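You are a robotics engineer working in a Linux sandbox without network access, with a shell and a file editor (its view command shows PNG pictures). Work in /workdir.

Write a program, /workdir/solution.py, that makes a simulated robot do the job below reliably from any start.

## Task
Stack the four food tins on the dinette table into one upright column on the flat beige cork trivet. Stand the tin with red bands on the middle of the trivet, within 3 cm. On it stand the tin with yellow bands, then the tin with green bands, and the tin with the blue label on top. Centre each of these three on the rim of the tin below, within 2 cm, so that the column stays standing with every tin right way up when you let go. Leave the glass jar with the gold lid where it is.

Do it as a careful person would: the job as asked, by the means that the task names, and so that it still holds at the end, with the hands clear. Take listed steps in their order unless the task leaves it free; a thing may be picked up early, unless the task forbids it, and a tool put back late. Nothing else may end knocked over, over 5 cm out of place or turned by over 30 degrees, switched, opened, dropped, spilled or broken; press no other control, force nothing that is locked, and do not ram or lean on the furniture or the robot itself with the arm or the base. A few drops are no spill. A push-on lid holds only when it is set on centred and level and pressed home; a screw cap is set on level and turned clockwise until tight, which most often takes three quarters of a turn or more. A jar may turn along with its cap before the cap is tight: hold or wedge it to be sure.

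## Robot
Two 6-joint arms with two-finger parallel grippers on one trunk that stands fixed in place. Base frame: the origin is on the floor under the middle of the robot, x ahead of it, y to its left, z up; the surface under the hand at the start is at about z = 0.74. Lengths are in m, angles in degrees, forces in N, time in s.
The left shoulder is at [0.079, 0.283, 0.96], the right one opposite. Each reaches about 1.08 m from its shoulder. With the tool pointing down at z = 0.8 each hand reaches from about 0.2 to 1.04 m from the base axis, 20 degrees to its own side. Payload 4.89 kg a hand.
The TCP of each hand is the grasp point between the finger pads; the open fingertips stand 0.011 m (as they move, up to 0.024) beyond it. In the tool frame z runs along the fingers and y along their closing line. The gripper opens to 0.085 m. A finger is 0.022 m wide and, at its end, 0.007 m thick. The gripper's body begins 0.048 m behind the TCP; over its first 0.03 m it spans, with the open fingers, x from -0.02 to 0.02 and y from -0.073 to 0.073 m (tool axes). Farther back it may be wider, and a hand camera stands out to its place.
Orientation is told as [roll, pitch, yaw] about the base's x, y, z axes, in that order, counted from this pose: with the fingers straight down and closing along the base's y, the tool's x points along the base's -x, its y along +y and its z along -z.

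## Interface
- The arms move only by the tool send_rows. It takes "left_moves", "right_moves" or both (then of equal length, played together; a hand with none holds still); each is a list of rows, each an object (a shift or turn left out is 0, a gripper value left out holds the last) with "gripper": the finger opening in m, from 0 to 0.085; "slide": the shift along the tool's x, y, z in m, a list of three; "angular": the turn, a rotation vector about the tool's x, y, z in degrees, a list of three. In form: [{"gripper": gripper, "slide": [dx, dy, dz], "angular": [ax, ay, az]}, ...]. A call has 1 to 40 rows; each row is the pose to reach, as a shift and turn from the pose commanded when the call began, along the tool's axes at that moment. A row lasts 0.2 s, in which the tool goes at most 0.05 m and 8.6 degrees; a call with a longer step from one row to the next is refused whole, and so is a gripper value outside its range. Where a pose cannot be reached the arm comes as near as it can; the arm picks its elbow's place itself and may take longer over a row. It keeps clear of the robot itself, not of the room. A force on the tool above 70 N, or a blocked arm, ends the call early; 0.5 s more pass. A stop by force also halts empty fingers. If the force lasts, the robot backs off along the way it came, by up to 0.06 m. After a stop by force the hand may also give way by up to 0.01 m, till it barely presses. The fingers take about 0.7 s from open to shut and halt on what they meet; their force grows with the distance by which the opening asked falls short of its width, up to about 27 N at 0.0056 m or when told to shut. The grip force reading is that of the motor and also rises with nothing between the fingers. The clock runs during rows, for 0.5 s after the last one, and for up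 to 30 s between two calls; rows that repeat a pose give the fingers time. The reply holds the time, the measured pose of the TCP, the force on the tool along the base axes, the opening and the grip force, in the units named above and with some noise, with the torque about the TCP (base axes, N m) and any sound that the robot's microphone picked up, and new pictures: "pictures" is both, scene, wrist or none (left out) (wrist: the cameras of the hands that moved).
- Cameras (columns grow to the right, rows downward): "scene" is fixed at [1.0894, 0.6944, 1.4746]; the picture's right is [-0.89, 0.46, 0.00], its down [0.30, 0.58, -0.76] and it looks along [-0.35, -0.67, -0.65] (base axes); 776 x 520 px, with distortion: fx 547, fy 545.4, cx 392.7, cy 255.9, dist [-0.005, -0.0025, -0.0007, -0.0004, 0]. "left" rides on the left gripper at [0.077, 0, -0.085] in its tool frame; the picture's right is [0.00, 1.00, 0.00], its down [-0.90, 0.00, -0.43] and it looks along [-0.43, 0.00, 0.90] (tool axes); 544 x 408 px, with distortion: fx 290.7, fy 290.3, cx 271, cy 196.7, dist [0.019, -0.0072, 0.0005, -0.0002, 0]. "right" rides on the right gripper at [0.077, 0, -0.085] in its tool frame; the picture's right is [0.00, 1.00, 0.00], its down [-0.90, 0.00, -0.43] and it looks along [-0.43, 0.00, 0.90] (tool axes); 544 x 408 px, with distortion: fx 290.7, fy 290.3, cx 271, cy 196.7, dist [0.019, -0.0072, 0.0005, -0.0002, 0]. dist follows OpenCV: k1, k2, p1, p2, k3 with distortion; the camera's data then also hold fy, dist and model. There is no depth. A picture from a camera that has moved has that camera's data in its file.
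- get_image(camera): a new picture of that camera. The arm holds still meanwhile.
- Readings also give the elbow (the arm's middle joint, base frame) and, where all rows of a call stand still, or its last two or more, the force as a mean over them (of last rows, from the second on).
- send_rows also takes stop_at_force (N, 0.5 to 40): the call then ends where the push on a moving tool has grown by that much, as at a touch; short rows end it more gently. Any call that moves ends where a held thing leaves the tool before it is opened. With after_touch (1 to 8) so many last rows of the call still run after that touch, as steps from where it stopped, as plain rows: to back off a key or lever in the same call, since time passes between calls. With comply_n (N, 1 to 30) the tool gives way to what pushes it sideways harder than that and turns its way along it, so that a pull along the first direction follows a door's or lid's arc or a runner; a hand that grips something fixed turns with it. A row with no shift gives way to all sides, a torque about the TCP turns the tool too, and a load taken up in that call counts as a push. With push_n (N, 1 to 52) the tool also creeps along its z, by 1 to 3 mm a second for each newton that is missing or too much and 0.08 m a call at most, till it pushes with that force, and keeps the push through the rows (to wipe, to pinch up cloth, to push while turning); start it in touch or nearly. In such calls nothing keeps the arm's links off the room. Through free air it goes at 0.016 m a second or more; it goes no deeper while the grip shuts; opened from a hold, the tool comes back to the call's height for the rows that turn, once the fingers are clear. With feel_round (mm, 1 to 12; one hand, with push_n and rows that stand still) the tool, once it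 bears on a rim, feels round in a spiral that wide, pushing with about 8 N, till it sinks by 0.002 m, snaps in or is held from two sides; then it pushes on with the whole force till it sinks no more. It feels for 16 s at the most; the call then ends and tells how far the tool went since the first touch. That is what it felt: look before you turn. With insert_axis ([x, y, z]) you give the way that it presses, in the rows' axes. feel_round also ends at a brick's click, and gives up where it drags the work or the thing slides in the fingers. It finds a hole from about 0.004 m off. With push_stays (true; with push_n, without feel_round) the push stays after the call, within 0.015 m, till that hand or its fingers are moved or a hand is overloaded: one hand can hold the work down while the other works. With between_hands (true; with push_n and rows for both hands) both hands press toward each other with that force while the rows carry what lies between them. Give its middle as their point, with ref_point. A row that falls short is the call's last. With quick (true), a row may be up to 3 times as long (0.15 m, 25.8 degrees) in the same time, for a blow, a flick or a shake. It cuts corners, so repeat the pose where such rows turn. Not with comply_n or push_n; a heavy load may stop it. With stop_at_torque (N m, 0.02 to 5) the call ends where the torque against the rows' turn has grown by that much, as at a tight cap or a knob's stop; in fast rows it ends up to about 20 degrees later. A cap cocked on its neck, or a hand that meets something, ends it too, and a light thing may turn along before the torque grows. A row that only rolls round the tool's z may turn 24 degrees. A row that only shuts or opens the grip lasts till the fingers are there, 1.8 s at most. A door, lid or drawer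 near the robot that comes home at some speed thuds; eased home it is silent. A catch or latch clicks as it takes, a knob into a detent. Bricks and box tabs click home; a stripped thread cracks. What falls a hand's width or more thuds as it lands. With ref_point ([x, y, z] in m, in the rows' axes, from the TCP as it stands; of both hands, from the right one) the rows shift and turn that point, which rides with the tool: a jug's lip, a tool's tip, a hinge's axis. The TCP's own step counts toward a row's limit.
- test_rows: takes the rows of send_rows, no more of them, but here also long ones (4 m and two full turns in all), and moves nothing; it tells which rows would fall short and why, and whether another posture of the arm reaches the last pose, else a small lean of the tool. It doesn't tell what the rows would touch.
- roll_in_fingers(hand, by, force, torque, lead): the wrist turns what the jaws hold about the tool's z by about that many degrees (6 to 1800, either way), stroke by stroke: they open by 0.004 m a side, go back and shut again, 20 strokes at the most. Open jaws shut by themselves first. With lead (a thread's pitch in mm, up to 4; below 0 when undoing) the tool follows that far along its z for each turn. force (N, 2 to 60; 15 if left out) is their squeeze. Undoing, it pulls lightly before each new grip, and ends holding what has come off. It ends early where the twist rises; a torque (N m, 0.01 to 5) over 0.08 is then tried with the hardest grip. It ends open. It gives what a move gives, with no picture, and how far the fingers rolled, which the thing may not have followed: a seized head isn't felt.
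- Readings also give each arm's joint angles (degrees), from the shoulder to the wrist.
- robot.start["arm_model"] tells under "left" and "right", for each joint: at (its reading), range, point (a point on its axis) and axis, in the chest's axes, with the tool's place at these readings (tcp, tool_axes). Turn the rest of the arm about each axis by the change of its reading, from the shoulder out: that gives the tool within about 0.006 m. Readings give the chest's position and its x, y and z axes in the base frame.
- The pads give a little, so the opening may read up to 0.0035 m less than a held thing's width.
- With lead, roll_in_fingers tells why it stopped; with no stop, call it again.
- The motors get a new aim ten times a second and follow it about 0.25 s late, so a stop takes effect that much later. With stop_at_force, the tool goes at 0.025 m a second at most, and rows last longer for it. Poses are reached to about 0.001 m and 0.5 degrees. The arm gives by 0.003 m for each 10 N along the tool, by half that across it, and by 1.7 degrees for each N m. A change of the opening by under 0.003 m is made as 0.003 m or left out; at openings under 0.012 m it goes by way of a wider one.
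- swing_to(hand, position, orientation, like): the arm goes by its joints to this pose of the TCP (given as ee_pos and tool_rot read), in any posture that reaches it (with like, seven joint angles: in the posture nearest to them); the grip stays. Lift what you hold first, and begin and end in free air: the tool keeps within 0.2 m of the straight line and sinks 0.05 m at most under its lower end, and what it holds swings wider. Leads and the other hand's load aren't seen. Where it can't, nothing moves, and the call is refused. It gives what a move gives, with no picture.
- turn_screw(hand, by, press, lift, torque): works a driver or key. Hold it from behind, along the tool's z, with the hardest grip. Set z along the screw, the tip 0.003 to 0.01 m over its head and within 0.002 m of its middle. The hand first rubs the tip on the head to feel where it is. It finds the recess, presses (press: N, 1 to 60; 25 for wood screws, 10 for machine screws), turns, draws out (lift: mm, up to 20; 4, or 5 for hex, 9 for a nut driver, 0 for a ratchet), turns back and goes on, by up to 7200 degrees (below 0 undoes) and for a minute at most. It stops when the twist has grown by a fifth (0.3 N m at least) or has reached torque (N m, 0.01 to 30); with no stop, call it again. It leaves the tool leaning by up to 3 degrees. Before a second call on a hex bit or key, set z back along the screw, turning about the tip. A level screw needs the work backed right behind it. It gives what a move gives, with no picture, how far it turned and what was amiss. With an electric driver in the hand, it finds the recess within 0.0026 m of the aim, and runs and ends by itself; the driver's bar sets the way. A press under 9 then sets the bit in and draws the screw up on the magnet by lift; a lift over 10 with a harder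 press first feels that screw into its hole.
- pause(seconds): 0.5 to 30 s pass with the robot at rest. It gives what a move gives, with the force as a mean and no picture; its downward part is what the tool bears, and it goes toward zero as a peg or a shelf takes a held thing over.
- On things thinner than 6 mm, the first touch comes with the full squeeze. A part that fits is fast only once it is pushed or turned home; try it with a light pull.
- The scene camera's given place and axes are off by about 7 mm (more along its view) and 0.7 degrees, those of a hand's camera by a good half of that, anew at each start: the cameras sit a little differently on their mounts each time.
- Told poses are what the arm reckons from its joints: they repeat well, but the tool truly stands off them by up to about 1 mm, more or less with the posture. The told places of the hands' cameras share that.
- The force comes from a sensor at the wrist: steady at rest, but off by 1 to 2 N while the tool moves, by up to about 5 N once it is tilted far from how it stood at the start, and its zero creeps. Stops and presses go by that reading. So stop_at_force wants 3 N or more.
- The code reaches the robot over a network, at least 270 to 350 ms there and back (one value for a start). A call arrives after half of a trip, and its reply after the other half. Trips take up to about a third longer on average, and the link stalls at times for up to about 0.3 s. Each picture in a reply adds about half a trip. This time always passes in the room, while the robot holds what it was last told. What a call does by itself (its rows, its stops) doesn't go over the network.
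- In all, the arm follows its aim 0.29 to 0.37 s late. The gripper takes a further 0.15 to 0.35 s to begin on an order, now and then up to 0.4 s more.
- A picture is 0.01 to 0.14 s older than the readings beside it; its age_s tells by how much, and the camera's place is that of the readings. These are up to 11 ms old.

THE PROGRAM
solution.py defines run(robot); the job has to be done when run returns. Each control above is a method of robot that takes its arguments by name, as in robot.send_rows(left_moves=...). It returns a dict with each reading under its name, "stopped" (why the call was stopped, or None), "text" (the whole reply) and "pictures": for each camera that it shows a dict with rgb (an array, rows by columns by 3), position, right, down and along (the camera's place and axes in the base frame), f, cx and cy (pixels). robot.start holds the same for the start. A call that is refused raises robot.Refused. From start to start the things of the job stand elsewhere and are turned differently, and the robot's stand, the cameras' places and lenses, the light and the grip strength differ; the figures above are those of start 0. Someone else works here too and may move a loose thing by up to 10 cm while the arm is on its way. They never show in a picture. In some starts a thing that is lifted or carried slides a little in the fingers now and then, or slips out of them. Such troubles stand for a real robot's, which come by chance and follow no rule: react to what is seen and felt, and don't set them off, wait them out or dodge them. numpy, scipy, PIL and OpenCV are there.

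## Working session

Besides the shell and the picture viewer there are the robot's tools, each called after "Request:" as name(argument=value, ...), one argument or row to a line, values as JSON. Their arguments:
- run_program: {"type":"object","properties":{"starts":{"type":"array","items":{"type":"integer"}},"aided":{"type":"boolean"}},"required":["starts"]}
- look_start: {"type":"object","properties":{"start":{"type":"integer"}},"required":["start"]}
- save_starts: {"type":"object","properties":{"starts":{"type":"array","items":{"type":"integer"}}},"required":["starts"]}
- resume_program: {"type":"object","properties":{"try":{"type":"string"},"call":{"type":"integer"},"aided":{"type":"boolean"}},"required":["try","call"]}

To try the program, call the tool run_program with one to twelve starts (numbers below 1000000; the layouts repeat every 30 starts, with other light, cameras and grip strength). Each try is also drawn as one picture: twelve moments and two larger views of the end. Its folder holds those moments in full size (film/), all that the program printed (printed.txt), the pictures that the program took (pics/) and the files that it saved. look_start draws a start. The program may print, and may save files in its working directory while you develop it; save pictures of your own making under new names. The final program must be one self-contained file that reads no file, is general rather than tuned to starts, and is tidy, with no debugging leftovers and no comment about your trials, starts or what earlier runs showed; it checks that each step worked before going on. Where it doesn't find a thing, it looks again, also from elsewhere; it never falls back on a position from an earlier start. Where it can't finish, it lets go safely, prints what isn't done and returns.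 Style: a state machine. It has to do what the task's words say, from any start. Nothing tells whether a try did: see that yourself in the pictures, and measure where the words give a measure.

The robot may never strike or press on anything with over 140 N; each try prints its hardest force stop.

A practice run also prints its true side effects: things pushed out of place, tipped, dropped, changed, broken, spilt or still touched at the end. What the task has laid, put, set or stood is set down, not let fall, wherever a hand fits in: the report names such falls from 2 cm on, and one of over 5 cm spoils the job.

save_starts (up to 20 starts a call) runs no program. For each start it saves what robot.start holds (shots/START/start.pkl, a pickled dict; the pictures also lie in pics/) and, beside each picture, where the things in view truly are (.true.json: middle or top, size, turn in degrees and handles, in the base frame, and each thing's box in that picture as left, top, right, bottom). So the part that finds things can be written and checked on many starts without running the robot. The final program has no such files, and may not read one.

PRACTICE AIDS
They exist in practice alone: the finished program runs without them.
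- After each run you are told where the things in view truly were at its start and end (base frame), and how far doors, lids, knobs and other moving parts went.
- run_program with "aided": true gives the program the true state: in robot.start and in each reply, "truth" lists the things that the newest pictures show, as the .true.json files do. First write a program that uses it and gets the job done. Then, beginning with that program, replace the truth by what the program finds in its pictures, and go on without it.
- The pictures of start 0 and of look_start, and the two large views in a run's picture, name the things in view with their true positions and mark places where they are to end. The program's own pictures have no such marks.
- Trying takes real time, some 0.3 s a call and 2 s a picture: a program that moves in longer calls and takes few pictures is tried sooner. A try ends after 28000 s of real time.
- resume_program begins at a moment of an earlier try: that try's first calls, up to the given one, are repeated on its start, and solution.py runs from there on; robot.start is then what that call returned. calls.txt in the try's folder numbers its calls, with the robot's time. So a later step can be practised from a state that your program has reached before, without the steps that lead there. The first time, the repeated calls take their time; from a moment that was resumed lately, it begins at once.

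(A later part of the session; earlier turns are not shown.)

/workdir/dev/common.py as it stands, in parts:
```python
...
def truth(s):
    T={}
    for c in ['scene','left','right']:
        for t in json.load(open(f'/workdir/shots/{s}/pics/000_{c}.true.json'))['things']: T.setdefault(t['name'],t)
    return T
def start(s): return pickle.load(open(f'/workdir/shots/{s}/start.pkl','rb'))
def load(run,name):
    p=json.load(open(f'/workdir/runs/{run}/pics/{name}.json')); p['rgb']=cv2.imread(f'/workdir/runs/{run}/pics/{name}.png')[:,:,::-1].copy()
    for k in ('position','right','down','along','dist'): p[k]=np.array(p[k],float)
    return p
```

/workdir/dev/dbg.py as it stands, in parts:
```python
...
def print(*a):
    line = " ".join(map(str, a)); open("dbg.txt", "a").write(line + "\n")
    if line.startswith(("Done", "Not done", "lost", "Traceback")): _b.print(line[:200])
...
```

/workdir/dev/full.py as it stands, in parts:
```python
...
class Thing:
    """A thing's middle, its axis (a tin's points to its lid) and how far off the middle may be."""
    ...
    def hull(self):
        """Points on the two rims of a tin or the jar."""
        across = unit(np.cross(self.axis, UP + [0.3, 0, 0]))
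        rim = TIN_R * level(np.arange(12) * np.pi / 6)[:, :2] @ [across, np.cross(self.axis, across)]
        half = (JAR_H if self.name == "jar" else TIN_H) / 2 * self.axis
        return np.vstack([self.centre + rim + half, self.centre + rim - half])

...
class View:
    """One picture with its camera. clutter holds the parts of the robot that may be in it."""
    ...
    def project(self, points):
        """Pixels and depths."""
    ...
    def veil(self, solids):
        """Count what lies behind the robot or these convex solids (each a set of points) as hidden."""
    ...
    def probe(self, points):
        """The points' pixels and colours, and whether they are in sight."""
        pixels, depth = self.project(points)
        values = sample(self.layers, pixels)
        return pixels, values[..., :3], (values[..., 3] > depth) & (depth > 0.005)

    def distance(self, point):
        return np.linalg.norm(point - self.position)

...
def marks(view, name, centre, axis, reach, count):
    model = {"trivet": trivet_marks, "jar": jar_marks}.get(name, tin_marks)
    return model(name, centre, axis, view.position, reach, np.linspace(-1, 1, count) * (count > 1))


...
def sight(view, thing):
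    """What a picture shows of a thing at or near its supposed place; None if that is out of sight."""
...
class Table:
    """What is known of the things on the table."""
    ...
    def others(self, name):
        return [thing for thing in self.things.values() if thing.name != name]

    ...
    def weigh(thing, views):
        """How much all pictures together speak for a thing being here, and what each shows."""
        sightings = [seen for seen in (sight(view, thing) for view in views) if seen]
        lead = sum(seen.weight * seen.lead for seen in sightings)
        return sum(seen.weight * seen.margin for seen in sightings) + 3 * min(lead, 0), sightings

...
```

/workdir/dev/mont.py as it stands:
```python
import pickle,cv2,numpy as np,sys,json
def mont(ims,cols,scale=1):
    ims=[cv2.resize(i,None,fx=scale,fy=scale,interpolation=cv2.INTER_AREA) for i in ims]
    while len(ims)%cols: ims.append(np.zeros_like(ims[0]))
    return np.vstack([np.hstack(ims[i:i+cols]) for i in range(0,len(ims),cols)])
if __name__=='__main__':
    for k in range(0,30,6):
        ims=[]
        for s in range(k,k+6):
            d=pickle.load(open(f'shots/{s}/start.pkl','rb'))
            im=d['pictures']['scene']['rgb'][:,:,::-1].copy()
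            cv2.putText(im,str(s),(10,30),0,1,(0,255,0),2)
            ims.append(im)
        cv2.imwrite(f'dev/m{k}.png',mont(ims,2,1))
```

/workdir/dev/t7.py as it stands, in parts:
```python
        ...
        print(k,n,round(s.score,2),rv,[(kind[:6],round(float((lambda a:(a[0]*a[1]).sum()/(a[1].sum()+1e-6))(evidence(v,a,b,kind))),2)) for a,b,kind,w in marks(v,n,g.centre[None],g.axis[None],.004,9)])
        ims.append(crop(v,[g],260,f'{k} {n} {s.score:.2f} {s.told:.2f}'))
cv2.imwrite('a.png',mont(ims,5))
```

```bash
cd /workdir/runs/008_start60; ls . pics | head -120; cat dbg.txt | cut -c1-260; cat printed.txt
```

```text
.:
calls.txt
dbg.txt
film
film.png
obs001.pkl
obs002.pkl
obs003.pkl
obs004.pkl
obs005.pkl
obs006.pkl
obs007.pkl
obs008.pkl
obs009.pkl
obs010.pkl
obs011.pkl
obs012.pkl
obs013.pkl
obs014.pkl
pics
printed.txt
solution.py

pics:
000_left.json
000_left.png
000_right.json
000_right.png
000_scene.json
000_scene.png
004_scene.json
004_scene.png
005_left.json
005_left.png
006_right.json
006_right.png
009_scene.json
009_scene.png
010_left.json
010_left.png
011_right.json
011_right.png
012_left.json
012_left.png
015_left.json
015_left.png
016_left.json
016_left.png
016_scene.json
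016_scene.png
017_right.json
017_right.png
018_left.json
018_left.png
021_left.json
021_left.png
021_scene.json
021_scene.png
022_right.json
022_right.png
027_scene.json
027_scene.png
028_left.json
028_left.png
029_right.json
029_right.png
030_right.json
030_right.png
033_right.json
033_right.png
034_right.json
034_right.png
034_scene.json
034_scene.png
035_right.json
035_right.png
038_right.json
038_right.png
038_scene.json
038_scene.png
039_left.json
039_left.png
044_scene.json
044_scene.png
045_left.json
045_left.png
046_right.json
046_right.png
047_scene.json
047_scene.png
048_left.json
048_left.png
049_right.json
049_right.png
050_left.json
050_left.png
053_left.json
053_left.png
054_left.json
054_left.png
054_scene.json
054_scene.png
055_right.json
055_right.png
056_left.json
056_left.png
059_left.json
059_left.png
059_scene.json
059_scene.png
060_right.json
060_right.png
063_scene.json
063_scene.png
064_left.json
064_left.png
065_right.json
065_right.png
066_scene.json
066_scene.png
  obs1 re=781,128,795~9/9 ye=996,-135,795~10/10 gr=700,266,795~7/7 bl=878,66,795~12/12 ja=1021,243,790~14/14 tr=879,305,746~10/10 
[begin 20.3s] 
[choose 0.1s] red left c=0.01 [-12.  20.] -> trivet
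[approach 0.4s] 
  obs2 re=782,131,795~4/4 ye=996,-135,795~10/15 gr=702,265,795~7/7 bl=879,70,795~8/8 ja=1021,243,790~14/23 tr=878,304,746~7/7 
[choose 0.1s] red left c=0.01 [-12.  20.] -> trivet
grasp red left [-12.  20.] 0.87 [-0.0002  0.0003  0.0001] False
   held 0.90 [ 0.   0.  -0.5] 0.1 w 0.0732 t 47.7
[lift 0.1s] 
   held 0.90 [1.2 0.  0.9] -0.0 w 0.0721 t 51.2
[carry 1.1s] 
   held 0.86 [1.1 0.  0.7] -0.0 w 0.0721 t 56.4
lower red dz 0.0019 gap 0.0018 off 0.0004 tilt 0.1 True
  obs3 re=879,307,807~3/4 ye=996,-135,795~10/15 gr=702,265,795~7/18 bl=881,71,795~11/11 ja=1017,250,790~9/9 tr=877,307,746~6/6 
[choose 0.6s] yellow right c=1.49 [17. 30.] -> ye=970,-60,795~0
[approach 0.7s] 
  obs4 re=879,307,807~3/11 ye=998,-134,795~4/4 gr=700,265,795~8/8 bl=878,69,795~14/14 ja=1017,250,790~9/14 tr=877,307,746~6/15 
[choose 0.6s] yellow right c=1.41 [17. 30.] -> ye=970,-60,795~0
grasp yellow right [17. 30.] 0.87 [-0.0004  0.      0.0002] False
   held 0.85 [ 0.3 -0.  -0.6] 0.4 w 0.0736 t 86.7
[lift 0.1s] 
   held 0.87 [ 0.2 -0.  -0.6] 0.5 w 0.0736 t 89.5
[carry 0.5s] 
   held 0.86 [ 0.2 -0.  -0.5] 0.7 w 0.0736 t 93.6
lower yellow dz 0.0005 gap 0.0004 off 0.0001 tilt 0.2 True
  obs5 re=879,307,807~3/11 ye=970,-60,795~3/4 gr=701,266,795~8/8 bl=882,69,795~8/8 ja=1017,250,790~9/15 tr=877,307,746~6/15 
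[choose 0.1s] yellow left c=0.93 [-18.  44.] -> red
[approach 0.7s] 
  obs6 re=879,307,807~3/30 ye=970,-60,795~3/6 gr=701,266,795~8/19 bl=882,69,795~8/19 ja=1017,250,790~9/26 tr=877,307,746~6/38 
[choose 0.1s] yellow left c=0.76 [-18.  44.] -> red
[approach 0.0s] 
  obs7 re=879,307,807~3/30 ye=970,-60,795~3/6 gr=701,266,795~8/19 bl=882,69,795~8/19 ja=1017,250,790~9/26 tr=877,307,746~6/39 
[choose 0.1s] yellow left c=0.76 [-18.  44.] -> red
grasp yellow left [-18.  44.] 0.91 [-0.      0.0004  0.    ] False
   held 0.91 [-0.2  0.  -0.6] 0.2 w 0.0736 t 130.1
[lift 0.1s] 
   held 0.92 [-0.2  0.  -0.9] -0.4 w 0.0736 t 134.9
[carry 3.4s] 
   held 0.92 [-0.2  0.  -0.8] 0.0 w 0.0736 t 142.4
lower yellow dz 0.0001 gap 0.0001 off 0.0002 tilt 0.0 True
  obs8 re=879,307,807~3/6 ye=879,307,917~3/6 gr=701,266,795~8/19 bl=881,71,795~11/11 ja=1017,250,790~9/23 tr=877,307,746~6/26 
[choose 0.1s] green left c=0.21 [-14.  44.] -> yellow
[approach 0.4s] 
  obs9 re=879,307,807~3/23 ye=879,307,917~3/28 gr=700,267,795~6/6 bl=881,71,795~11/16 ja=1017,250,790~9/23 tr=877,307,746~6/26 
[choose 0.1s] green left c=0.21 [-14.  44.] -> yellow
[approach 0.0s] 
  obs10 re=879,307,807~3/23 ye=879,307,917~3/28 gr=700,267,795~6/6 bl=881,71,795~11/16 ja=1017,250,790~9/23 tr=877,307,746~6/26 
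[choose 0.1s] green left c=0.21 [-14.  44.] -> yellow
grasp green left [-14.  44.] 0.82 [ 0.     -0.0005 -0.    ] False
   held 0.85 [-0.4  0.   0.2] 1.8 w 0.0712 t 174.5
[lift 0.1s] 
   held 0.86 [0.3 0.  0.3] 0.5 w 0.0704 t 178.9
[carry 1.2s] 
   held 0.86 [ 0.6  0.  -0.2] -0.6 w 0.0704 t 184.1
lower green dz 0.0008 gap 0.0005 off 0.0002 tilt 0.5 True
  obs11 re=879,307,807~3/25 ye=879,307,917~3/6 gr=879,307,1027~3/6 bl=881,71,795~11/16 ja=1017,250,790~9/23 tr=877,307,746~6/25 
[choose 0.1s] blue left c=0.21 [-23.  44.] -> green
[approach 0.4s] 
  obs12 re=879,307,807~3/33 ye=879,307,917~3/37 gr=879,307,1027~3/37 bl=880,69,795~6/6 ja=1017,250,790~9/23 tr=877,307,746~6/26 
[choose 0.1s] blue left c=0.21 [-23.  44.] -> green
[approach 0.0s] 
  obs13 re=879,307,807~3/33 ye=879,307,917~3/37 gr=879,307,1027~3/37 bl=881,72,795~6/6 ja=1017,250,790~9/23 tr=877,307,746~6/26 
[choose 0.1s] blue left c=0.21 [-23.  44.] -> green
grasp blue left [-23.  44.] 0.88 [-0.     -0.0013  0.    ] False
   held 0.90 [-1.   0.   0.4] 1.5 w 0.074 t 211.4
[lift 0.1s] 
lost 0.0244 stopped in row 11 (left hand): the held thing left the tool; the commanded pose is now the measured one
[carry 0.4s] 
[recover 0.0s] 
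  obs14 re=879,307,807~7/25 ye=879,307,917~7/30 gr=879,307,1027~7/37 bl=931,114,776[0.96 0.27 0.  ]~19/19 ja=1017,250,790~9/13 tr=877,307,746~7/25 {'blue': 0.0}
[choose 0.7s] 
Not done: found no way to bring the blue tin onto the column. Not known to be on the column: blue.
lost 0.0244 stopped in row 11 (left hand): the held thing left the tool; the commanded pose is now the measured one
Not done: found no way to bring the blue tin onto the column. Not known to be on the column: blue.
```

View /workdir/runs/008_start60/film.png

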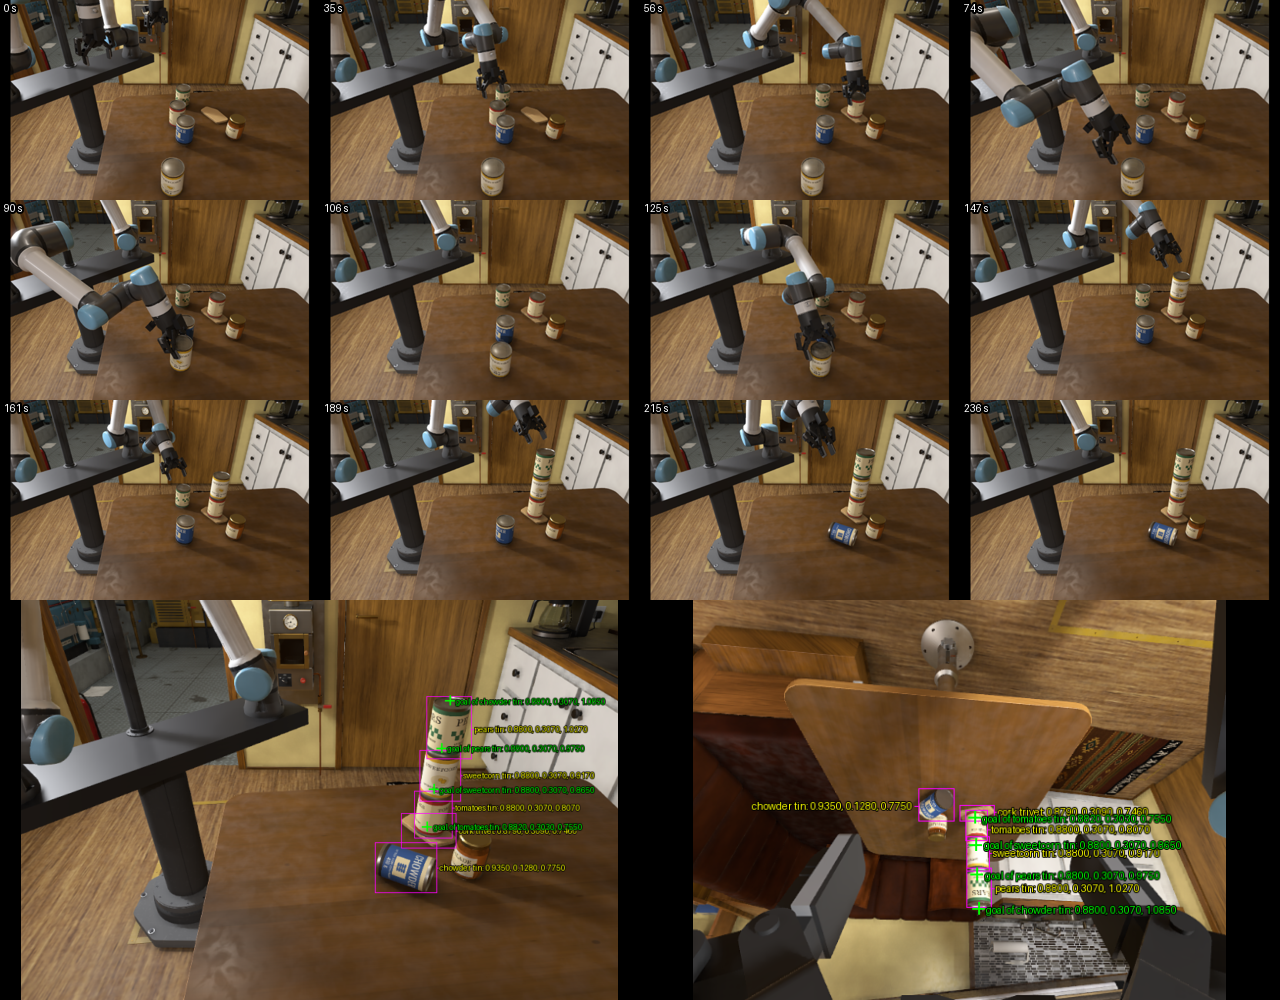

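```bash
cd /workdir/runs; cut -c1-220 008_start42/dbg.txt | grep -v "^\[lift\|^\[carry"
```

```text
  obs1 re=578,-67,795~6/6 ye=1011,-175,795~11/11 gr=641,210,795~6/6 bl=971,95,795~11/11 ja=921,203,790~10/10 tr=827,21,746~13/13 
[begin 20.4s] 
[choose 0.1s] red left c=0.00 [-43.  20.] -> trivet
[approach 0.4s] 
  obs2 re=573,-63,795~4/4 ye=1011,-175,795~11/15 gr=641,210,795~6/24 bl=971,95,795~11/19 ja=921,203,790~10/19 tr=831,14,746~10/10 
[choose 0.1s] red left c=0.00 [-43.  20.] -> trivet
grasp red left [-43.  20.] 0.81 [-0.0005 -0.0001  0.0002] False
   held 0.86 [ 0.6 -0.  -0.8] 0.4 w 0.0733 t 50.5
   held 0.88 [ 0.5 -0.  -0.7] 0.3 w 0.0733 t 54.3
   held 0.86 [ 0.4 -0.  -0.5] 0.6 w 0.0733 t 59.0
lower red dz 0.0000 gap -0.0000 off 0.0004 tilt 0.0 True
  obs3 re=835,14,807~3/4 ye=997,-172,795~12/12 gr=641,210,795~6/18 bl=975,95,795~8/8 ja=921,203,790~10/19 tr=834,14,746~5/5 
[choose 0.0s] yellow right c=0.27 [15. 20.] -> red
[approach 0.7s] 
  obs4 re=835,14,807~3/14 ye=1001,-172,795~4/4 gr=641,210,795~6/8 bl=975,95,795~8/16 ja=920,208,790~12/12 tr=834,14,746~5/18 
[choose 0.0s] yellow right c=0.13 [15. 20.] -> red
grasp yellow right [15. 20.] 0.80 [ 0.0009  0.0001 -0.0003] False
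   held 0.84 [ 0.1  0.  -0.8] -0.6 w 0.0737 t 87.5
   held 0.80 [ 1.1  0.  -0.5] -0.4 w 0.0733 t 91.4
   held 0.80 [ 1.3  0.  -0.6] -0.1 w 0.0733 t 96.3
lower yellow dz 0.0011 gap 0.0009 off 0.0006 tilt 0.3 True
  obs5 re=835,14,807~3/5 ye=835,14,917~3/4 gr=641,210,795~6/8 bl=975,95,795~8/16 ja=930,209,790~8/8 tr=838,13,746~6/6 
[choose 0.1s] green right c=0.01 [47. 20.] -> yellow
[approach 0.4s] 
  obs6 re=835,14,807~3/18 ye=835,14,917~3/17 gr=645,212,795~4/4 bl=975,95,795~8/16 ja=930,209,790~8/12 tr=838,13,746~6/21 
[choose 0.1s] green right c=0.00 [47. 20.] -> yellow
grasp green right [47. 20.] 0.74 [ 0.001   0.0002 -0.0004] False
   held 0.80 [ 0.5 -0.  -1.2] -0.6 w 0.0708 t 123.1
   held 0.79 [1.7 0.  1.8] -1.5 w 0.0704 t 127.6
   held 0.78 [ 1.9 -0.   1.9] -1.3 w 0.0704 t 137.5
lower green dz 0.0039 gap 0.0038 off 0.0005 tilt 0.2 True
  obs7 re=835,14,807~3/15 ye=835,14,917~3/5 gr=835,14,1027~3/4 bl=975,95,795~8/16 ja=934,205,790~8/8 tr=840,13,746~8/8 
[choose 0.0s] blue left c=1.70 [-30.  30.] -> green
[approach 0.8s] 
  obs8 re=835,14,807~3/18 ye=835,14,917~3/21 gr=835,14,1027~3/17 bl=978,97,795~5/5 ja=934,205,790~8/27 tr=840,13,746~8/20 
[choose 0.0s] blue left c=1.49 [-30.  30.] -> green
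grasp blue left [-30.  30.] 0.77 [-0.0005 -0.0004  0.0003] False
   held 0.82 [ 1.   0.  -1.4] 0.2 w 0.0708 t 183.3
lost 0.0123 stopped in row 18 (left hand): the held thing left the tool; the commanded pose is now the measured one
[recover 0.0s] 
  obs9 re=832,15,807~7/7 ye=831,15,917~7/7 gr=833,16,1027~6/6 bl=701,165,795~16/16 ja=924,208,790~7/7 tr=831,15,746~9/9 {'blue': 0.2}
[choose 0.1s] blue left c=0.09 [-22.  30.] -> green
[approach 0.4s] 
  obs10 re=832,15,807~7/18 ye=831,15,917~7/20 gr=833,16,1027~6/17 bl=688,159,795~4/4 ja=924,208,790~7/19 tr=831,15,746~9/20 {'blue': 1.2}
[choose 0.1s] blue left c=0.09 [-22.  30.] -> green
grasp blue left [-22.  30.] 0.79 [-0.0009 -0.001   0.0005] False
   held 0.80 [ 0.2  0.  -0.7] 0.0 w 0.0715 t 218.9
lost 0.0211 stopped in row 12 (left hand): the held thing left the tool; the commanded pose is now the measured one
[recover 0.0s] 
  obs11 re=832,15,807~8/8 ye=833,14,917~7/7 gr=833,16,1027~7/7 bl=672,272,776[-0.26  0.96  0.  ]~19/19 ja=923,206,790~7/7 tr=830,14,746~9/9 {'blue': 0.0}
[choose 1.0s] blue left c=1.30 [105. -52.] -> bl=670,180,795~0
[approach 0.5s] 
  obs12 re=832,15,807~8/18 ye=833,14,917~7/20 gr=833,16,1027~7/17 bl=661,261,776[-0.23  0.97  0.  ]~4/4 ja=923,206,790~7/19 tr=830,14,746~9/20 {'blue': 1.3}
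[choose 1.0s] blue left c=0.90 [103. -52.] -> bl=670,180,795~0
grasp blue left [103. -52.] 0.79 [-0.0006 -0.0006 -0.0008] False
lost 0.0627 stopped in row 6 (left hand): the held thing left the tool; the commanded pose is now the measured one
[recover 0.0s] 
  obs13 re=832,15,807~8/18 ye=833,14,917~7/20 gr=833,16,1027~7/17 bl=660,267,776[-0.2   0.98  0.  ]~4/4 ja=923,206,790~7/19 tr=830,14,746~9/19 {'blue': 1.1}
[choose 1.1s] blue left c=0.91 [102. -52.] -> bl=670,180,795~0
[approach 0.4s] 
  obs14 re=832,15,807~8/18 ye=833,14,917~7/20 gr=833,16,1027~7/17 bl=659,267,776[-0.2   0.98  0.  ]~4/4 ja=923,206,790~7/19 tr=830,14,746~9/20 {'blue': 2.0}
[choose 1.0s] blue left c=0.88 [101. -52.] -> bl=670,180,795~0
grasp blue left [101. -52.] 0.78 [-0.0006  0.     -0.0008] False
   held 0.86 [ 1.2  0.  -2.5] -1.7 w 0.0739 t 291.0
   held 0.82 [-0.5  0.  -2. ] -7.4 w 0.0739 t 296.1
   held 0.80 [0.  0.  0.9] 0.2 w 0.0739 t 298.8
   held 0.82 [ 7.6  0.  11. ] 0.1 w 0.0744 t 301.4
lower blue dz 0.0130 gap -0.0004 off 0.0011 tilt 0.2 True
  obs15 re=832,15,807~8/18 ye=833,14,917~7/20 gr=833,16,1027~7/17 bl=671,179,795~3/4 ja=923,206,790~7/19 tr=830,14,746~9/20 {'blue': 2.0}
[choose 0.1s] blue left c=0.10 [91. 30.] -> green
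grasp blue left [91. 30.] 0.81 [-0.0005  0.0006  0.0003] False
   held 0.79 [ 0.1  0.  -0.6] -0.1 w 0.0739 t 316.7
lost 0.0103 stopped in row 21 (left hand): the held thing left the tool; the commanded pose is now the measured one
[recover 0.0s] 
  obs16 re=832,15,807~8/8 ye=831,15,917~6/6 gr=834,16,1027~5/5 bl=815,262,776[0.69 0.72 0.  ]~22/22 ja=923,208,790~9/9 tr=830,14,746~9/20 {'blue': 0.0}
[choose 1.7s] blue left c=3.12 [-134.  -45.] -> bl=670,180,776[0. 1. 0.]~0
[approach 0.4s] 
  obs17 re=832,15,807~8/18 ye=831,15,917~6/20 gr=834,16,1027~5/17 bl=808,254,776[0.68 0.73 0.  ]~3/3 ja=924,206,790~7/7 tr=830,14,746~9/20 {'blue': 1.7}
[choose 1.0s] blue left c=5.18 [ 47. -34.] -> bl=650,60,795~0
[approach 0.5s] 
  obs18 re=832,15,807~8/18 ye=831,15,917~6/20 gr=834,16,1027~5/17 bl=807,252,776[0.68 0.73 0.  ]~3/3 ja=924,206,790~7/19 tr=830,14,746~9/20 {'blue': 2.0}
[choose 1.7s] blue left c=3.76 [47.  0.] -> bl=670,180,776[1. 0. 0.]~0
[approach 0.4s] 
  obs19 re=832,15,807~8/18 ye=831,15,917~6/20 gr=834,16,1027~5/17 bl=808,253,776[0.69 0.73 0.  ]~3/3 ja=924,206,790~7/19 tr=830,14,746~9/20 {'blue': 2.0}
[choose 1.7s] blue left c=3.57 [47.  0.] -> bl=670,180,776[1. 0. 0.]~0
grasp blue left [47.  0.] 0.76 [-0.0019 -0.0007  0.    ] False
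   held 0.83 [ 3.   0.  -1.9] 1.1 w 0.0737 t 377.4
   held 0.81 [ 2.7  0.  -1.5] 1.3 w 0.0737 t 381.3
   held 0.81 [ 3.1  0.  -2.1] 1.1 w 0.0737 t 385.1
lower blue dz 0.0001 gap 0.0000 off 0.0005 tilt 0.1 True
  obs20 re=832,15,807~8/18 ye=831,15,917~6/20 gr=834,16,1027~5/17 bl=668,180,776[1. 0. 0.]~3/3 ja=924,206,790~7/19 tr=830,14,746~9/20 {'blue': 2.0}
[choose 1.0s] blue left c=1.55 [  0. -34.] -> bl=650,0,795~0
[approach 0.4s] 
  obs21 re=832,15,807~8/18 ye=831,15,917~6/20 gr=834,16,1027~5/17 bl=666,178,776[1. 0. 0.]~3/3 ja=924,206,790~7/19 tr=830,14,746~9/20 {'blue': 2.0}
[choose 1.0s] blue left c=1.14 [  0. -34.] -> bl=650,60,795~0
grasp blue left [  0. -34.] 0.83 [-0.0011  0.0006 -0.0008] False
   held 0.85 [ 0.6  0.  -0.2] 2.3 w 0.0737 t 407.6
lost 0.0 stopped in row 14 (left hand): the held thing left the tool; the commanded pose is now the measured one
[recover 0.0s] 
  obs22 re=832,13,807~10/10 ye=831,15,917~7/20 gr=834,16,1027~7/17 bl=580,115,795~14/14 ja=924,206,790~7/13 tr=823,13,746~9/9 {'blue': 0.2}
[choose 0.1s] blue left c=0.22 [ 1. 44.] -> green
[approach 0.4s] 
  obs23 re=832,13,807~10/18 ye=831,15,917~7/20 gr=834,16,1027~7/17 bl=570,109,795~6/6 ja=924,206,790~7/19 tr=823,13,746~9/20 {'blue': 1.8}
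[choose 0.1s] blue left c=0.21 [ 1. 44.] -> green
grasp blue left [ 1. 44.] 0.88 [-0.0006  0.      0.0006] False
   held 0.88 [-0.5  0.  -0.7] 0.4 w 0.0733 t 441.3
   held 0.89 [-0.1  0.  -2.3] -1.5 w 0.0733 t 446.6
   held 0.89 [-0.4  0.  -1.5] -0.8 w 0.0733 t 452.0
lower blue dz -0.0003 gap -0.0003 off 0.0008 tilt 0.0 True
  obs24 re=832,13,807~10/18 ye=831,15,917~7/20 gr=834,15,1027~7/7 bl=833,15,1137~3/6 ja=924,206,790~7/19 tr=823,13,746~9/20 {'blue': 2.0}
[choose 0.0s] blue left c=0.21 [ 1. 44.] -> green
[finish 0.3s] 
  obs25 re=832,13,807~10/16 ye=831,15,917~7/18 gr=834,15,1027~7/19 bl=833,15,1137~3/17 ja=924,206,790~7/12 tr=823,13,746~9/19 {'blue': 2.0}
[choose 0.0s] blue left c=0.21 [ 1. 44.] -> green
Done: the four tins stand in one column on the trivet. Off centre: red 9 mm, yellow 2 mm, green 3 mm, blue 1 mm.
[finish 0.0s] 
```

```bash
cd /workdir/dev; cat common.py; sed -n 1,30p ev.py; python3 -c "
from common import *
s=start(0)
m=s['arm_model']['left']
for k in m: print(k, m[k])
print(truth(0))
"; cut -c1-200 ../runs/008_start46/dbg.txt | grep -v "^\[lift\|^\[carry\|held"
```

```text
import json,pickle,numpy as np,cv2
def truth(s):
    T={}
    for c in ['scene','left','right']:
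        for t in json.load(open(f'/workdir/shots/{s}/pics/000_{c}.true.json'))['things']: T.setdefault(t['name'],t)
    return T
def start(s): return pickle.load(open(f'/workdir/shots/{s}/start.pkl','rb'))
def load(run,name):
    p=json.load(open(f'/workdir/runs/{run}/pics/{name}.json')); p['rgb']=cv2.imread(f'/workdir/runs/{run}/pics/{name}.png')[:,:,::-1].copy()
    for k in ('position','right','down','along','dist'): p[k]=np.array(p[k],float)
    return p
from data import *
exec(open('/workdir/dev/vis2.py').read()); exec(open('/workdir/dev/motion.py').read())
D=pickle.load(open('/workdir/dev/data.pkl','rb'))
class R0: start=start(0)
ARM={s:Arm(R0,s) for s in('left','right')}
def solids_of(e,name):
    B=[Thing(n,t['c'],UP if t['a'] is None else t['a']).hull() for n,t in e['T'].items() if n not in(name,'trivet')]
    arms=e.get('arms') or ({e['cam']:e['arm']} if 'arm' in e else {})
    for s,(p,Rm,w) in arms.items():
        Rm=np.array(Rm); pose=np.r_[p,heading_of(Rm[:,1])-np.pi/2,np.arctan2(-Rm[2,0],-Rm[2,2])]
        c,r,_=ARM[s].body(pose); k=8 if s==e['cam'] else 99
        B+=[x+q*SPHERE for x,q in zip(c[:k],r[:k])]
    return B
def thing_of(n,t):
    if n=='trivet': return Thing(n,t['c'],level(np.radians(np.array(float(t['yaw'])))))
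    return Thing(n,t['c'],t['a'])
from mont import mont
def crop(v,things,size=200,text=''):
    th=things[0]; px=v.project(th.centre)[0]; r=.085*v.focal[0]/v.distance(th.centre); k=size/(2*r)
    M=np.array([[k,0,size/2-k*px[0]],[0,k,size/2-k*px[1]]])
    im=cv2.warpAffine(v.rgb[:,:,::-1].astype(np.uint8),M,(size,size),flags=cv2.INTER_CUBIC)
    for th,col in zip(things,[(0,255,0),(255,0,255)]):
        for a,b,kind,w in marks(v,th.name,th.centre[None],th.axis[None],0.0,7):
            if np.max(w)>0 and kind=='edge':
                for p in v.project(a[0])[0]: im[tuple(np.clip(np.round(M@np.r_[p,1]).astype(int)[::-1],0,size-1))]=col
    cv2.putText(im,text,(2,12),0,.4,(255,255,255),1); return im
at [-8.01, 11.29, 0.0, 86.04, 97.38, 89.99, -7.97]
range [[-170.0, 170.0], [-95.0, 112.0], [0.0, 0.0], [2.0, 164.0], [-66.0, 273.0], [-170.0, 170.0], [-175.0, 175.0]]
point [[0.06, 0.42, 0.0], [0.0792, 0.2833, 0.0], [0.0792, 0.2833, 0.0], [0.1434, 0.4247, 0.4168], [0.5284, 0.4788, 0.3668], [0.5461, 0.3531, 0.3668], [0.6452, 0.367, 0.2669]]
axis [[0.0, 0.0, -1.0], [-0.1393, 0.9902, 0.0], [0.0, 0.0, 0.0], [-0.1393, 0.9902, 0.0], [0.1393, -0.9902, 0.0], [0.9902, 0.1393, 0.0009], [-0.0009, 0.0001, 1.0]]
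slides [False, False, False, False, False, False, False]
tcp [0.6453, 0.367, 0.1248]
tool_axes [[-1.0, -0.0007, -0.0009], [-0.0007, 1.0, -0.0001], [0.0009, -0.0001, -1.0]]
{'tomatoes tin': {'name': 'tomatoes tin', 'centre': [0.783, 0.132, 0.795], 'size': [0.074, 0.07, 0.11], 'yaw': -146.0, 'tilt': 0, 'foot_top_z': [0.74, 0.85], 'box': [381, 267, 427, 342]}, 'cork trivet': {'name': 'cork trivet', 'centre': [0.879, 0.309, 0.746], 'size': [0.141, 0.079, 0.012], 'yaw': 171.0, 'tilt': 0, 'foot_top_z': [0.74, 0.752], 'box': [360, 394, 448, 453]}, 'sweetcorn tin': {'name': 'sweetcorn tin', 'centre': [1.0, -0.133, 0.795], 'size': [0.074, 0.07, 0.11], 'yaw': -67.0, 'tilt': 0, 'foot_top_z': [0.74, 0.85], 'box': [212, 218, 262, 287]}, 'pears tin': {'name': 'pears tin', 'centre': [0.701, 0.267, 0.795], 'size': [0.074, 0.07, 0.11], 'yaw': 25.0, 'tilt': 0, 'foot_top_z': [0.74, 0.85], 'box': [461, 302, 517, 382]}, 'chowder tin': {'name': 'chowder tin', 'centre': [0.881, 0.071, 0.795], 'size': [0.074, 0.07, 0.11], 'yaw': -112.0, 'tilt': 0, 'foot_top_z': [0.74, 0.85], 'box': [312, 263, 360, 338]}}
  obs1 re=710,-112,795~7/7 ye=969,-246,795~11/11 gr=797,160,795~7/7 bl=1077,-128,795~18/18 ja=1051,216,790~11/11 tr=949,46,746~14/14 
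[begin 21.5s] 
[choose 0.1s] red left c=0.05 [-39.  20.] -> trivet
[approach 0.4s] 
  obs2 re=710,-110,795~4/4 ye=970,-246,795~13/13 bl=1077,-128,795~18/18 ja=1051,216,790~11/24 tr=947,45,746~17/17 
[choose 0.0s] red left c=0.05 [-39.  20.] -> trivet
[search 0.4s] 
  obs3 re=710,-110,795~4/10 ye=970,-247,795~13/13 gr=801,162,795~11/11 bl=1076,-128,795~18/18 ja=1051,216,790~11/15 tr=953,62,746~14/14 
[choose 0.1s] red left c=0.07 [-39.  20.] -> trivet
[approach 0.4s] 
  obs4 re=710,-110,795~4/4 ye=969,-246,795~13/13 bl=1076,-128,795~18/18 ja=1051,216,790~11/inf tr=948,46,746~17/17 
[choose 0.0s] red left c=0.07 [-39.  20.] -> trivet
[search 0.4s] 
  obs5 re=710,-110,795~4/10 ye=970,-246,795~13/13 gr=801,163,795~11/11 bl=1077,-128,795~18/18 ja=1051,216,790~11/15 tr=952,62,746~14/14 
[choose 0.1s] red left c=0.07 [-39.  20.] -> trivet
[approach 0.4s] 
  obs6 re=710,-109,795~4/4 ye=970,-246,795~13/13 bl=1077,-128,795~18/18 ja=1051,216,790~11/24 tr=948,45,746~17/17 
[choose 0.0s] red left c=0.07 [-39.  20.] -> trivet
[search 0.4s] 
  obs7 re=710,-109,795~4/10 ye=970,-246,795~13/13 gr=802,162,795~11/11 bl=1077,-128,795~18/18 ja=1051,216,790~11/15 tr=954,61,746~14/14 
[choose 0.1s] red left c=0.10 [-39.  20.] -> trivet
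[approach 0.4s] 
  obs8 re=710,-110,795~4/4 ye=970,-246,795~13/13 bl=1077,-128,795~18/18 ja=1051,216,790~11/24 tr=948,46,746~17/17 
[choose 0.0s] red left c=0.10 [-39.  20.] -> trivet
[search 0.4s] 
  obs9 re=710,-110,795~4/10 ye=970,-246,795~13/13 gr=802,162,795~11/11 bl=1077,-128,795~18/18 ja=1051,216,790~11/15 tr=954,61,746~14/14 
[choose 0.1s] red left c=0.10 [-39.  20.] -> trivet
[approach 0.4s] 
  obs10 re=710,-110,795~4/4 ye=970,-246,795~13/13 gr=802,162,795~11/inf bl=1077,-128,795~18/18 ja=1051,216,790~11/24 tr=948,46,746~17/17 
[choose 0.1s] red left c=0.04 [-39.  20.] -> trivet
grasp red left [-39.  20.] 0.88 [-0.0003 -0.0007  0.0001] False
lower red dz 0.0001 gap -0.0001 off 0.0012 tilt 0.3 True
  obs11 re=950,51,807~4/4 ye=974,-244,795~13/13 gr=802,162,795~11/18 bl=1076,-124,795~15/15 ja=1051,214,790~8/8 tr=948,52,746~5/5 
[choose 0.0s] yellow right c=0.38 [11. 38.] -> red
[approach 0.8s] 
  obs12 re=950,51,807~4/16 ye=968,-246,795~5/5 gr=802,162,795~11/11 bl=1074,-128,795~13/13 ja=1051,214,790~8/15 tr=948,52,746~5/23 
[choose 0.0s] yellow right c=0.19 [11. 38.] -> red
grasp yellow right [11. 38.] 0.89 [-0.0002 -0.0001  0.0001] False
lower yellow dz -0.0002 gap -0.0003 off 0.0007 tilt 0.2 True
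  obs13 re=950,51,807~4/6 ye=950,51,917~3/5 gr=802,162,795~11/11 bl=1077,-125,795~9/9 ja=1055,209,790~11/11 tr=948,52,746~5/23 
[choose 0.1s] green left c=0.36 [-19.  38.] -> yellow
[approach 0.8s] 
  obs14 re=950,51,807~4/19 ye=950,51,917~3/17 gr=799,156,795~5/5 bl=1077,-125,795~9/17 ja=1055,209,790~11/inf tr=948,52,746~5/21 
[choose 0.1s] green left c=0.16 [-19.  38.] -> yellow
grasp green left [-19.  38.] 0.83 [ 0.0001 -0.0007 -0.    ] False
lower green dz -0.0002 gap -0.0003 off 0.0006 tilt 0.1 True
  obs15 re=950,51,807~4/20 ye=950,51,917~3/6 gr=950,51,1027~3/5 bl=1076,-123,795~9/9 ja=1049,215,790~11/11 tr=948,52,746~5/20 
[choose 0.0s] blue right c=1.10 [16. 56.] -> green
[approach 0.8s] 
  obs16 re=950,51,807~4/17 ye=950,51,917~3/20 gr=950,51,1027~3/16 bl=1076,-127,795~8/8 ja=1049,215,790~11/15 tr=948,52,746~5/20 
[choose 0.0s] blue right c=0.87 [16. 56.] -> green
[approach 0.4s] 
  obs17 re=950,51,807~4/17 ye=950,51,917~3/19 gr=950,51,1027~3/16 bl=1076,-127,795~8/8 ja=1049,215,790~11/15 tr=948,52,746~5/20 
[choose 0.0s] blue right c=0.88 [16. 56.] -> green
grasp blue right [16. 56.] 0.86 [ 0.0005  0.0004 -0.0007] False
lower blue dz -0.0003 gap -0.0004 off 0.0004 tilt 0.1 True
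  obs18 re=950,51,807~4/17 ye=950,51,917~3/19 gr=950,51,1027~3/18 bl=950,51,1137~3/8 ja=1049,215,790~11/15 tr=948,52,746~5/20 
[choose 0.0s] blue right c=0.88 [16. 56.] -> green
[finish 0.4s] 
  obs19 re=950,51,807~4/17 ye=950,51,917~3/19 gr=950,51,1027~3/18 bl=950,51,1137~3/15 ja=1049,215,790~11/15 tr=948,52,746~5/20 
[choose 0.0s] blue right c=0.88 [16. 56.] -> green
Done: the four tins stand in one column on the trivet. Off centre: red 2 mm, yellow 1 mm, green 1 mm, blue 0 mm.
[finish 0.0s] 
```

```bash
cd /workdir/runs; for d in *; do echo $d $(grep -c "left the tool" $d/calls.txt) $(grep -c "^lost" $d/printed.txt) $(tail -1 $d/calls.txt | cut -c1-60); done; head -20 008_start60/calls.txt | cut -c1-200
```

```text
003_start5 0 0 54 193.0 s send_rows
004_start5 0 0 42 141.4 s send_rows
005_start6 0 0 55 194.3 s send_rows
006_start10 0 0 54 194.0 s send_rows
006_start13 0 0 73 276.0 s send_rows
006_start15 0 0 61 219.8 s send_rows
006_start22 0 0 64 225.7 s send_rows
006_start23 0 0 53 187.2 s send_rows
006_start26 0 0 11 34.8 s send_rows
006_start33 0 0 56 205.5 s send_rows
006_start39 0 0 39 147.3 s send_rows
006_start7 0 0 72 257.0 s send_rows
006_start8 0 0 71 271.6 s send_rows
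007_start41 0 0 66 174.3 s get_image
007_start42 0 3 291 739.0 s send_rows
008_start42 0 5 162 464.1 s get_image
008_start43 0 0 67 233.7 s get_image
008_start44 0 0 72 217.4 s get_image
008_start45 0 0 66 188.0 s get_image
008_start46 0 0 100 333.3 s get_image
008_start47 0 0 63 194.8 s get_image
008_start48 0 0 63 196.2 s get_image
008_start60 0 1 82 236.2 s send_rows
1 4.3 s send_rows
2 8.4 s send_rows
3 8.9 s get_image
4 9.6 s get_image
5 10.1 s get_image
6 35.4 s send_rows
7 35.8 s get_image
8 36.4 s get_image
9 37.0 s get_image
10 43.0 s send_rows
11 45.5 s send_rows
12 47.7 s send_rows
13 51.2 s send_rows
14 52.1 s get_image
15 56.4 s send_rows
16 58.3 s send_rows
17 61.0 s send_rows
18 61.7 s get_image
19 68.7 s send_rows
20 74.2 s send_rows
```

```bash
cd /workdir/dev; cat > replay.py <<'EOF'
import sys,pickle,os
os.environ['OMP_NUM_THREADS']='1'
exec(open('/workdir/dev/full.py').read())
from mont import mont
def obs(run,n):
    o=pickle.load(open(f'/workdir/runs/{run}/obs{n:03d}.pkl','rb'))
    views=[]
    for s in o['views']:
        s[0]['rgb']=cv2.imdecode(s[0]['rgb'],1); views.append(View(*s))
    T=Table(); T.things={k:Thing(k,*v) for k,v in o['things'].items()}; T.tumbled=o['tumbled']; T.visited=o['visited']
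    return T,views,o
def show(t): return f"{t.name[:2]}={','.join(map(str,(t.centre*1e3).round().astype(int)))}{'' if t.upright else t.axis.round(2)}~{t.doubt*1e3:.0f}"
def crop(v,things,size=260,text=''):
    th=things[0]; px=v.project(th.centre)[0]; r=.11*v.focal[0]/v.distance(th.centre); k=size/(2*r)
    M=np.array([[k,0,size/2-k*px[0]],[0,k,size/2-k*px[1]]])
    im=cv2.warpAffine(v.rgb[:,:,::-1].astype(np.uint8),M,(size,size),flags=cv2.INTER_CUBIC)
    for th,col in zip(things,[(0,255,0),(255,0,255)]):
        for a,b,kind,w in marks(v,th.name,th.centre[None],th.axis[None],0.0,7):
            if np.max(w)>0 and kind=='edge':
                for p,s in zip(v.project(a[0])[0],v.probe(a[0])[2]): cv2.circle(im,tuple(np.round(M@np.r_[p,1]).astype(int).tolist()),1,col if s else (0,0,255),-1)
    cv2.putText(im,text,(2,12),0,.4,(255,255,255),1); return im
if __name__=='__main__':
    run,n,name=sys.argv[1],int(sys.argv[2]),sys.argv[3]
    T,views,o=obs(run,n); th=T.things[name]; ims=[]
    for v in views:
        v.veil([x.hull() for x in T.others(name) if x.name!='trivet'])
        s=sight(v,th)
        print(v.position.round(2), s and (show(s.thing),round(s.score,2),round(s.lead,2),round(s.told,2),round(s.weight,2)))
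        ims.append(crop(v,[th]+([s.thing] if s else []),text=f'{s.score:.2f}' if s else 'none'))
    print(T.weigh(th,views)[0])
    cv2.imwrite('a.png',np.hstack(ims))
EOF
python3 replay.py 008_start46 2 green
```

```text
[0.97 0.39 1.66] ('gr=806,153,795~19', np.float64(0.35), np.float64(-0.06), np.float64(0.77), np.float64(0.61))
[ 0.61 -0.04  0.95] None
[ 0.39 -0.54  1.27] None
-0.11981908000182394
```

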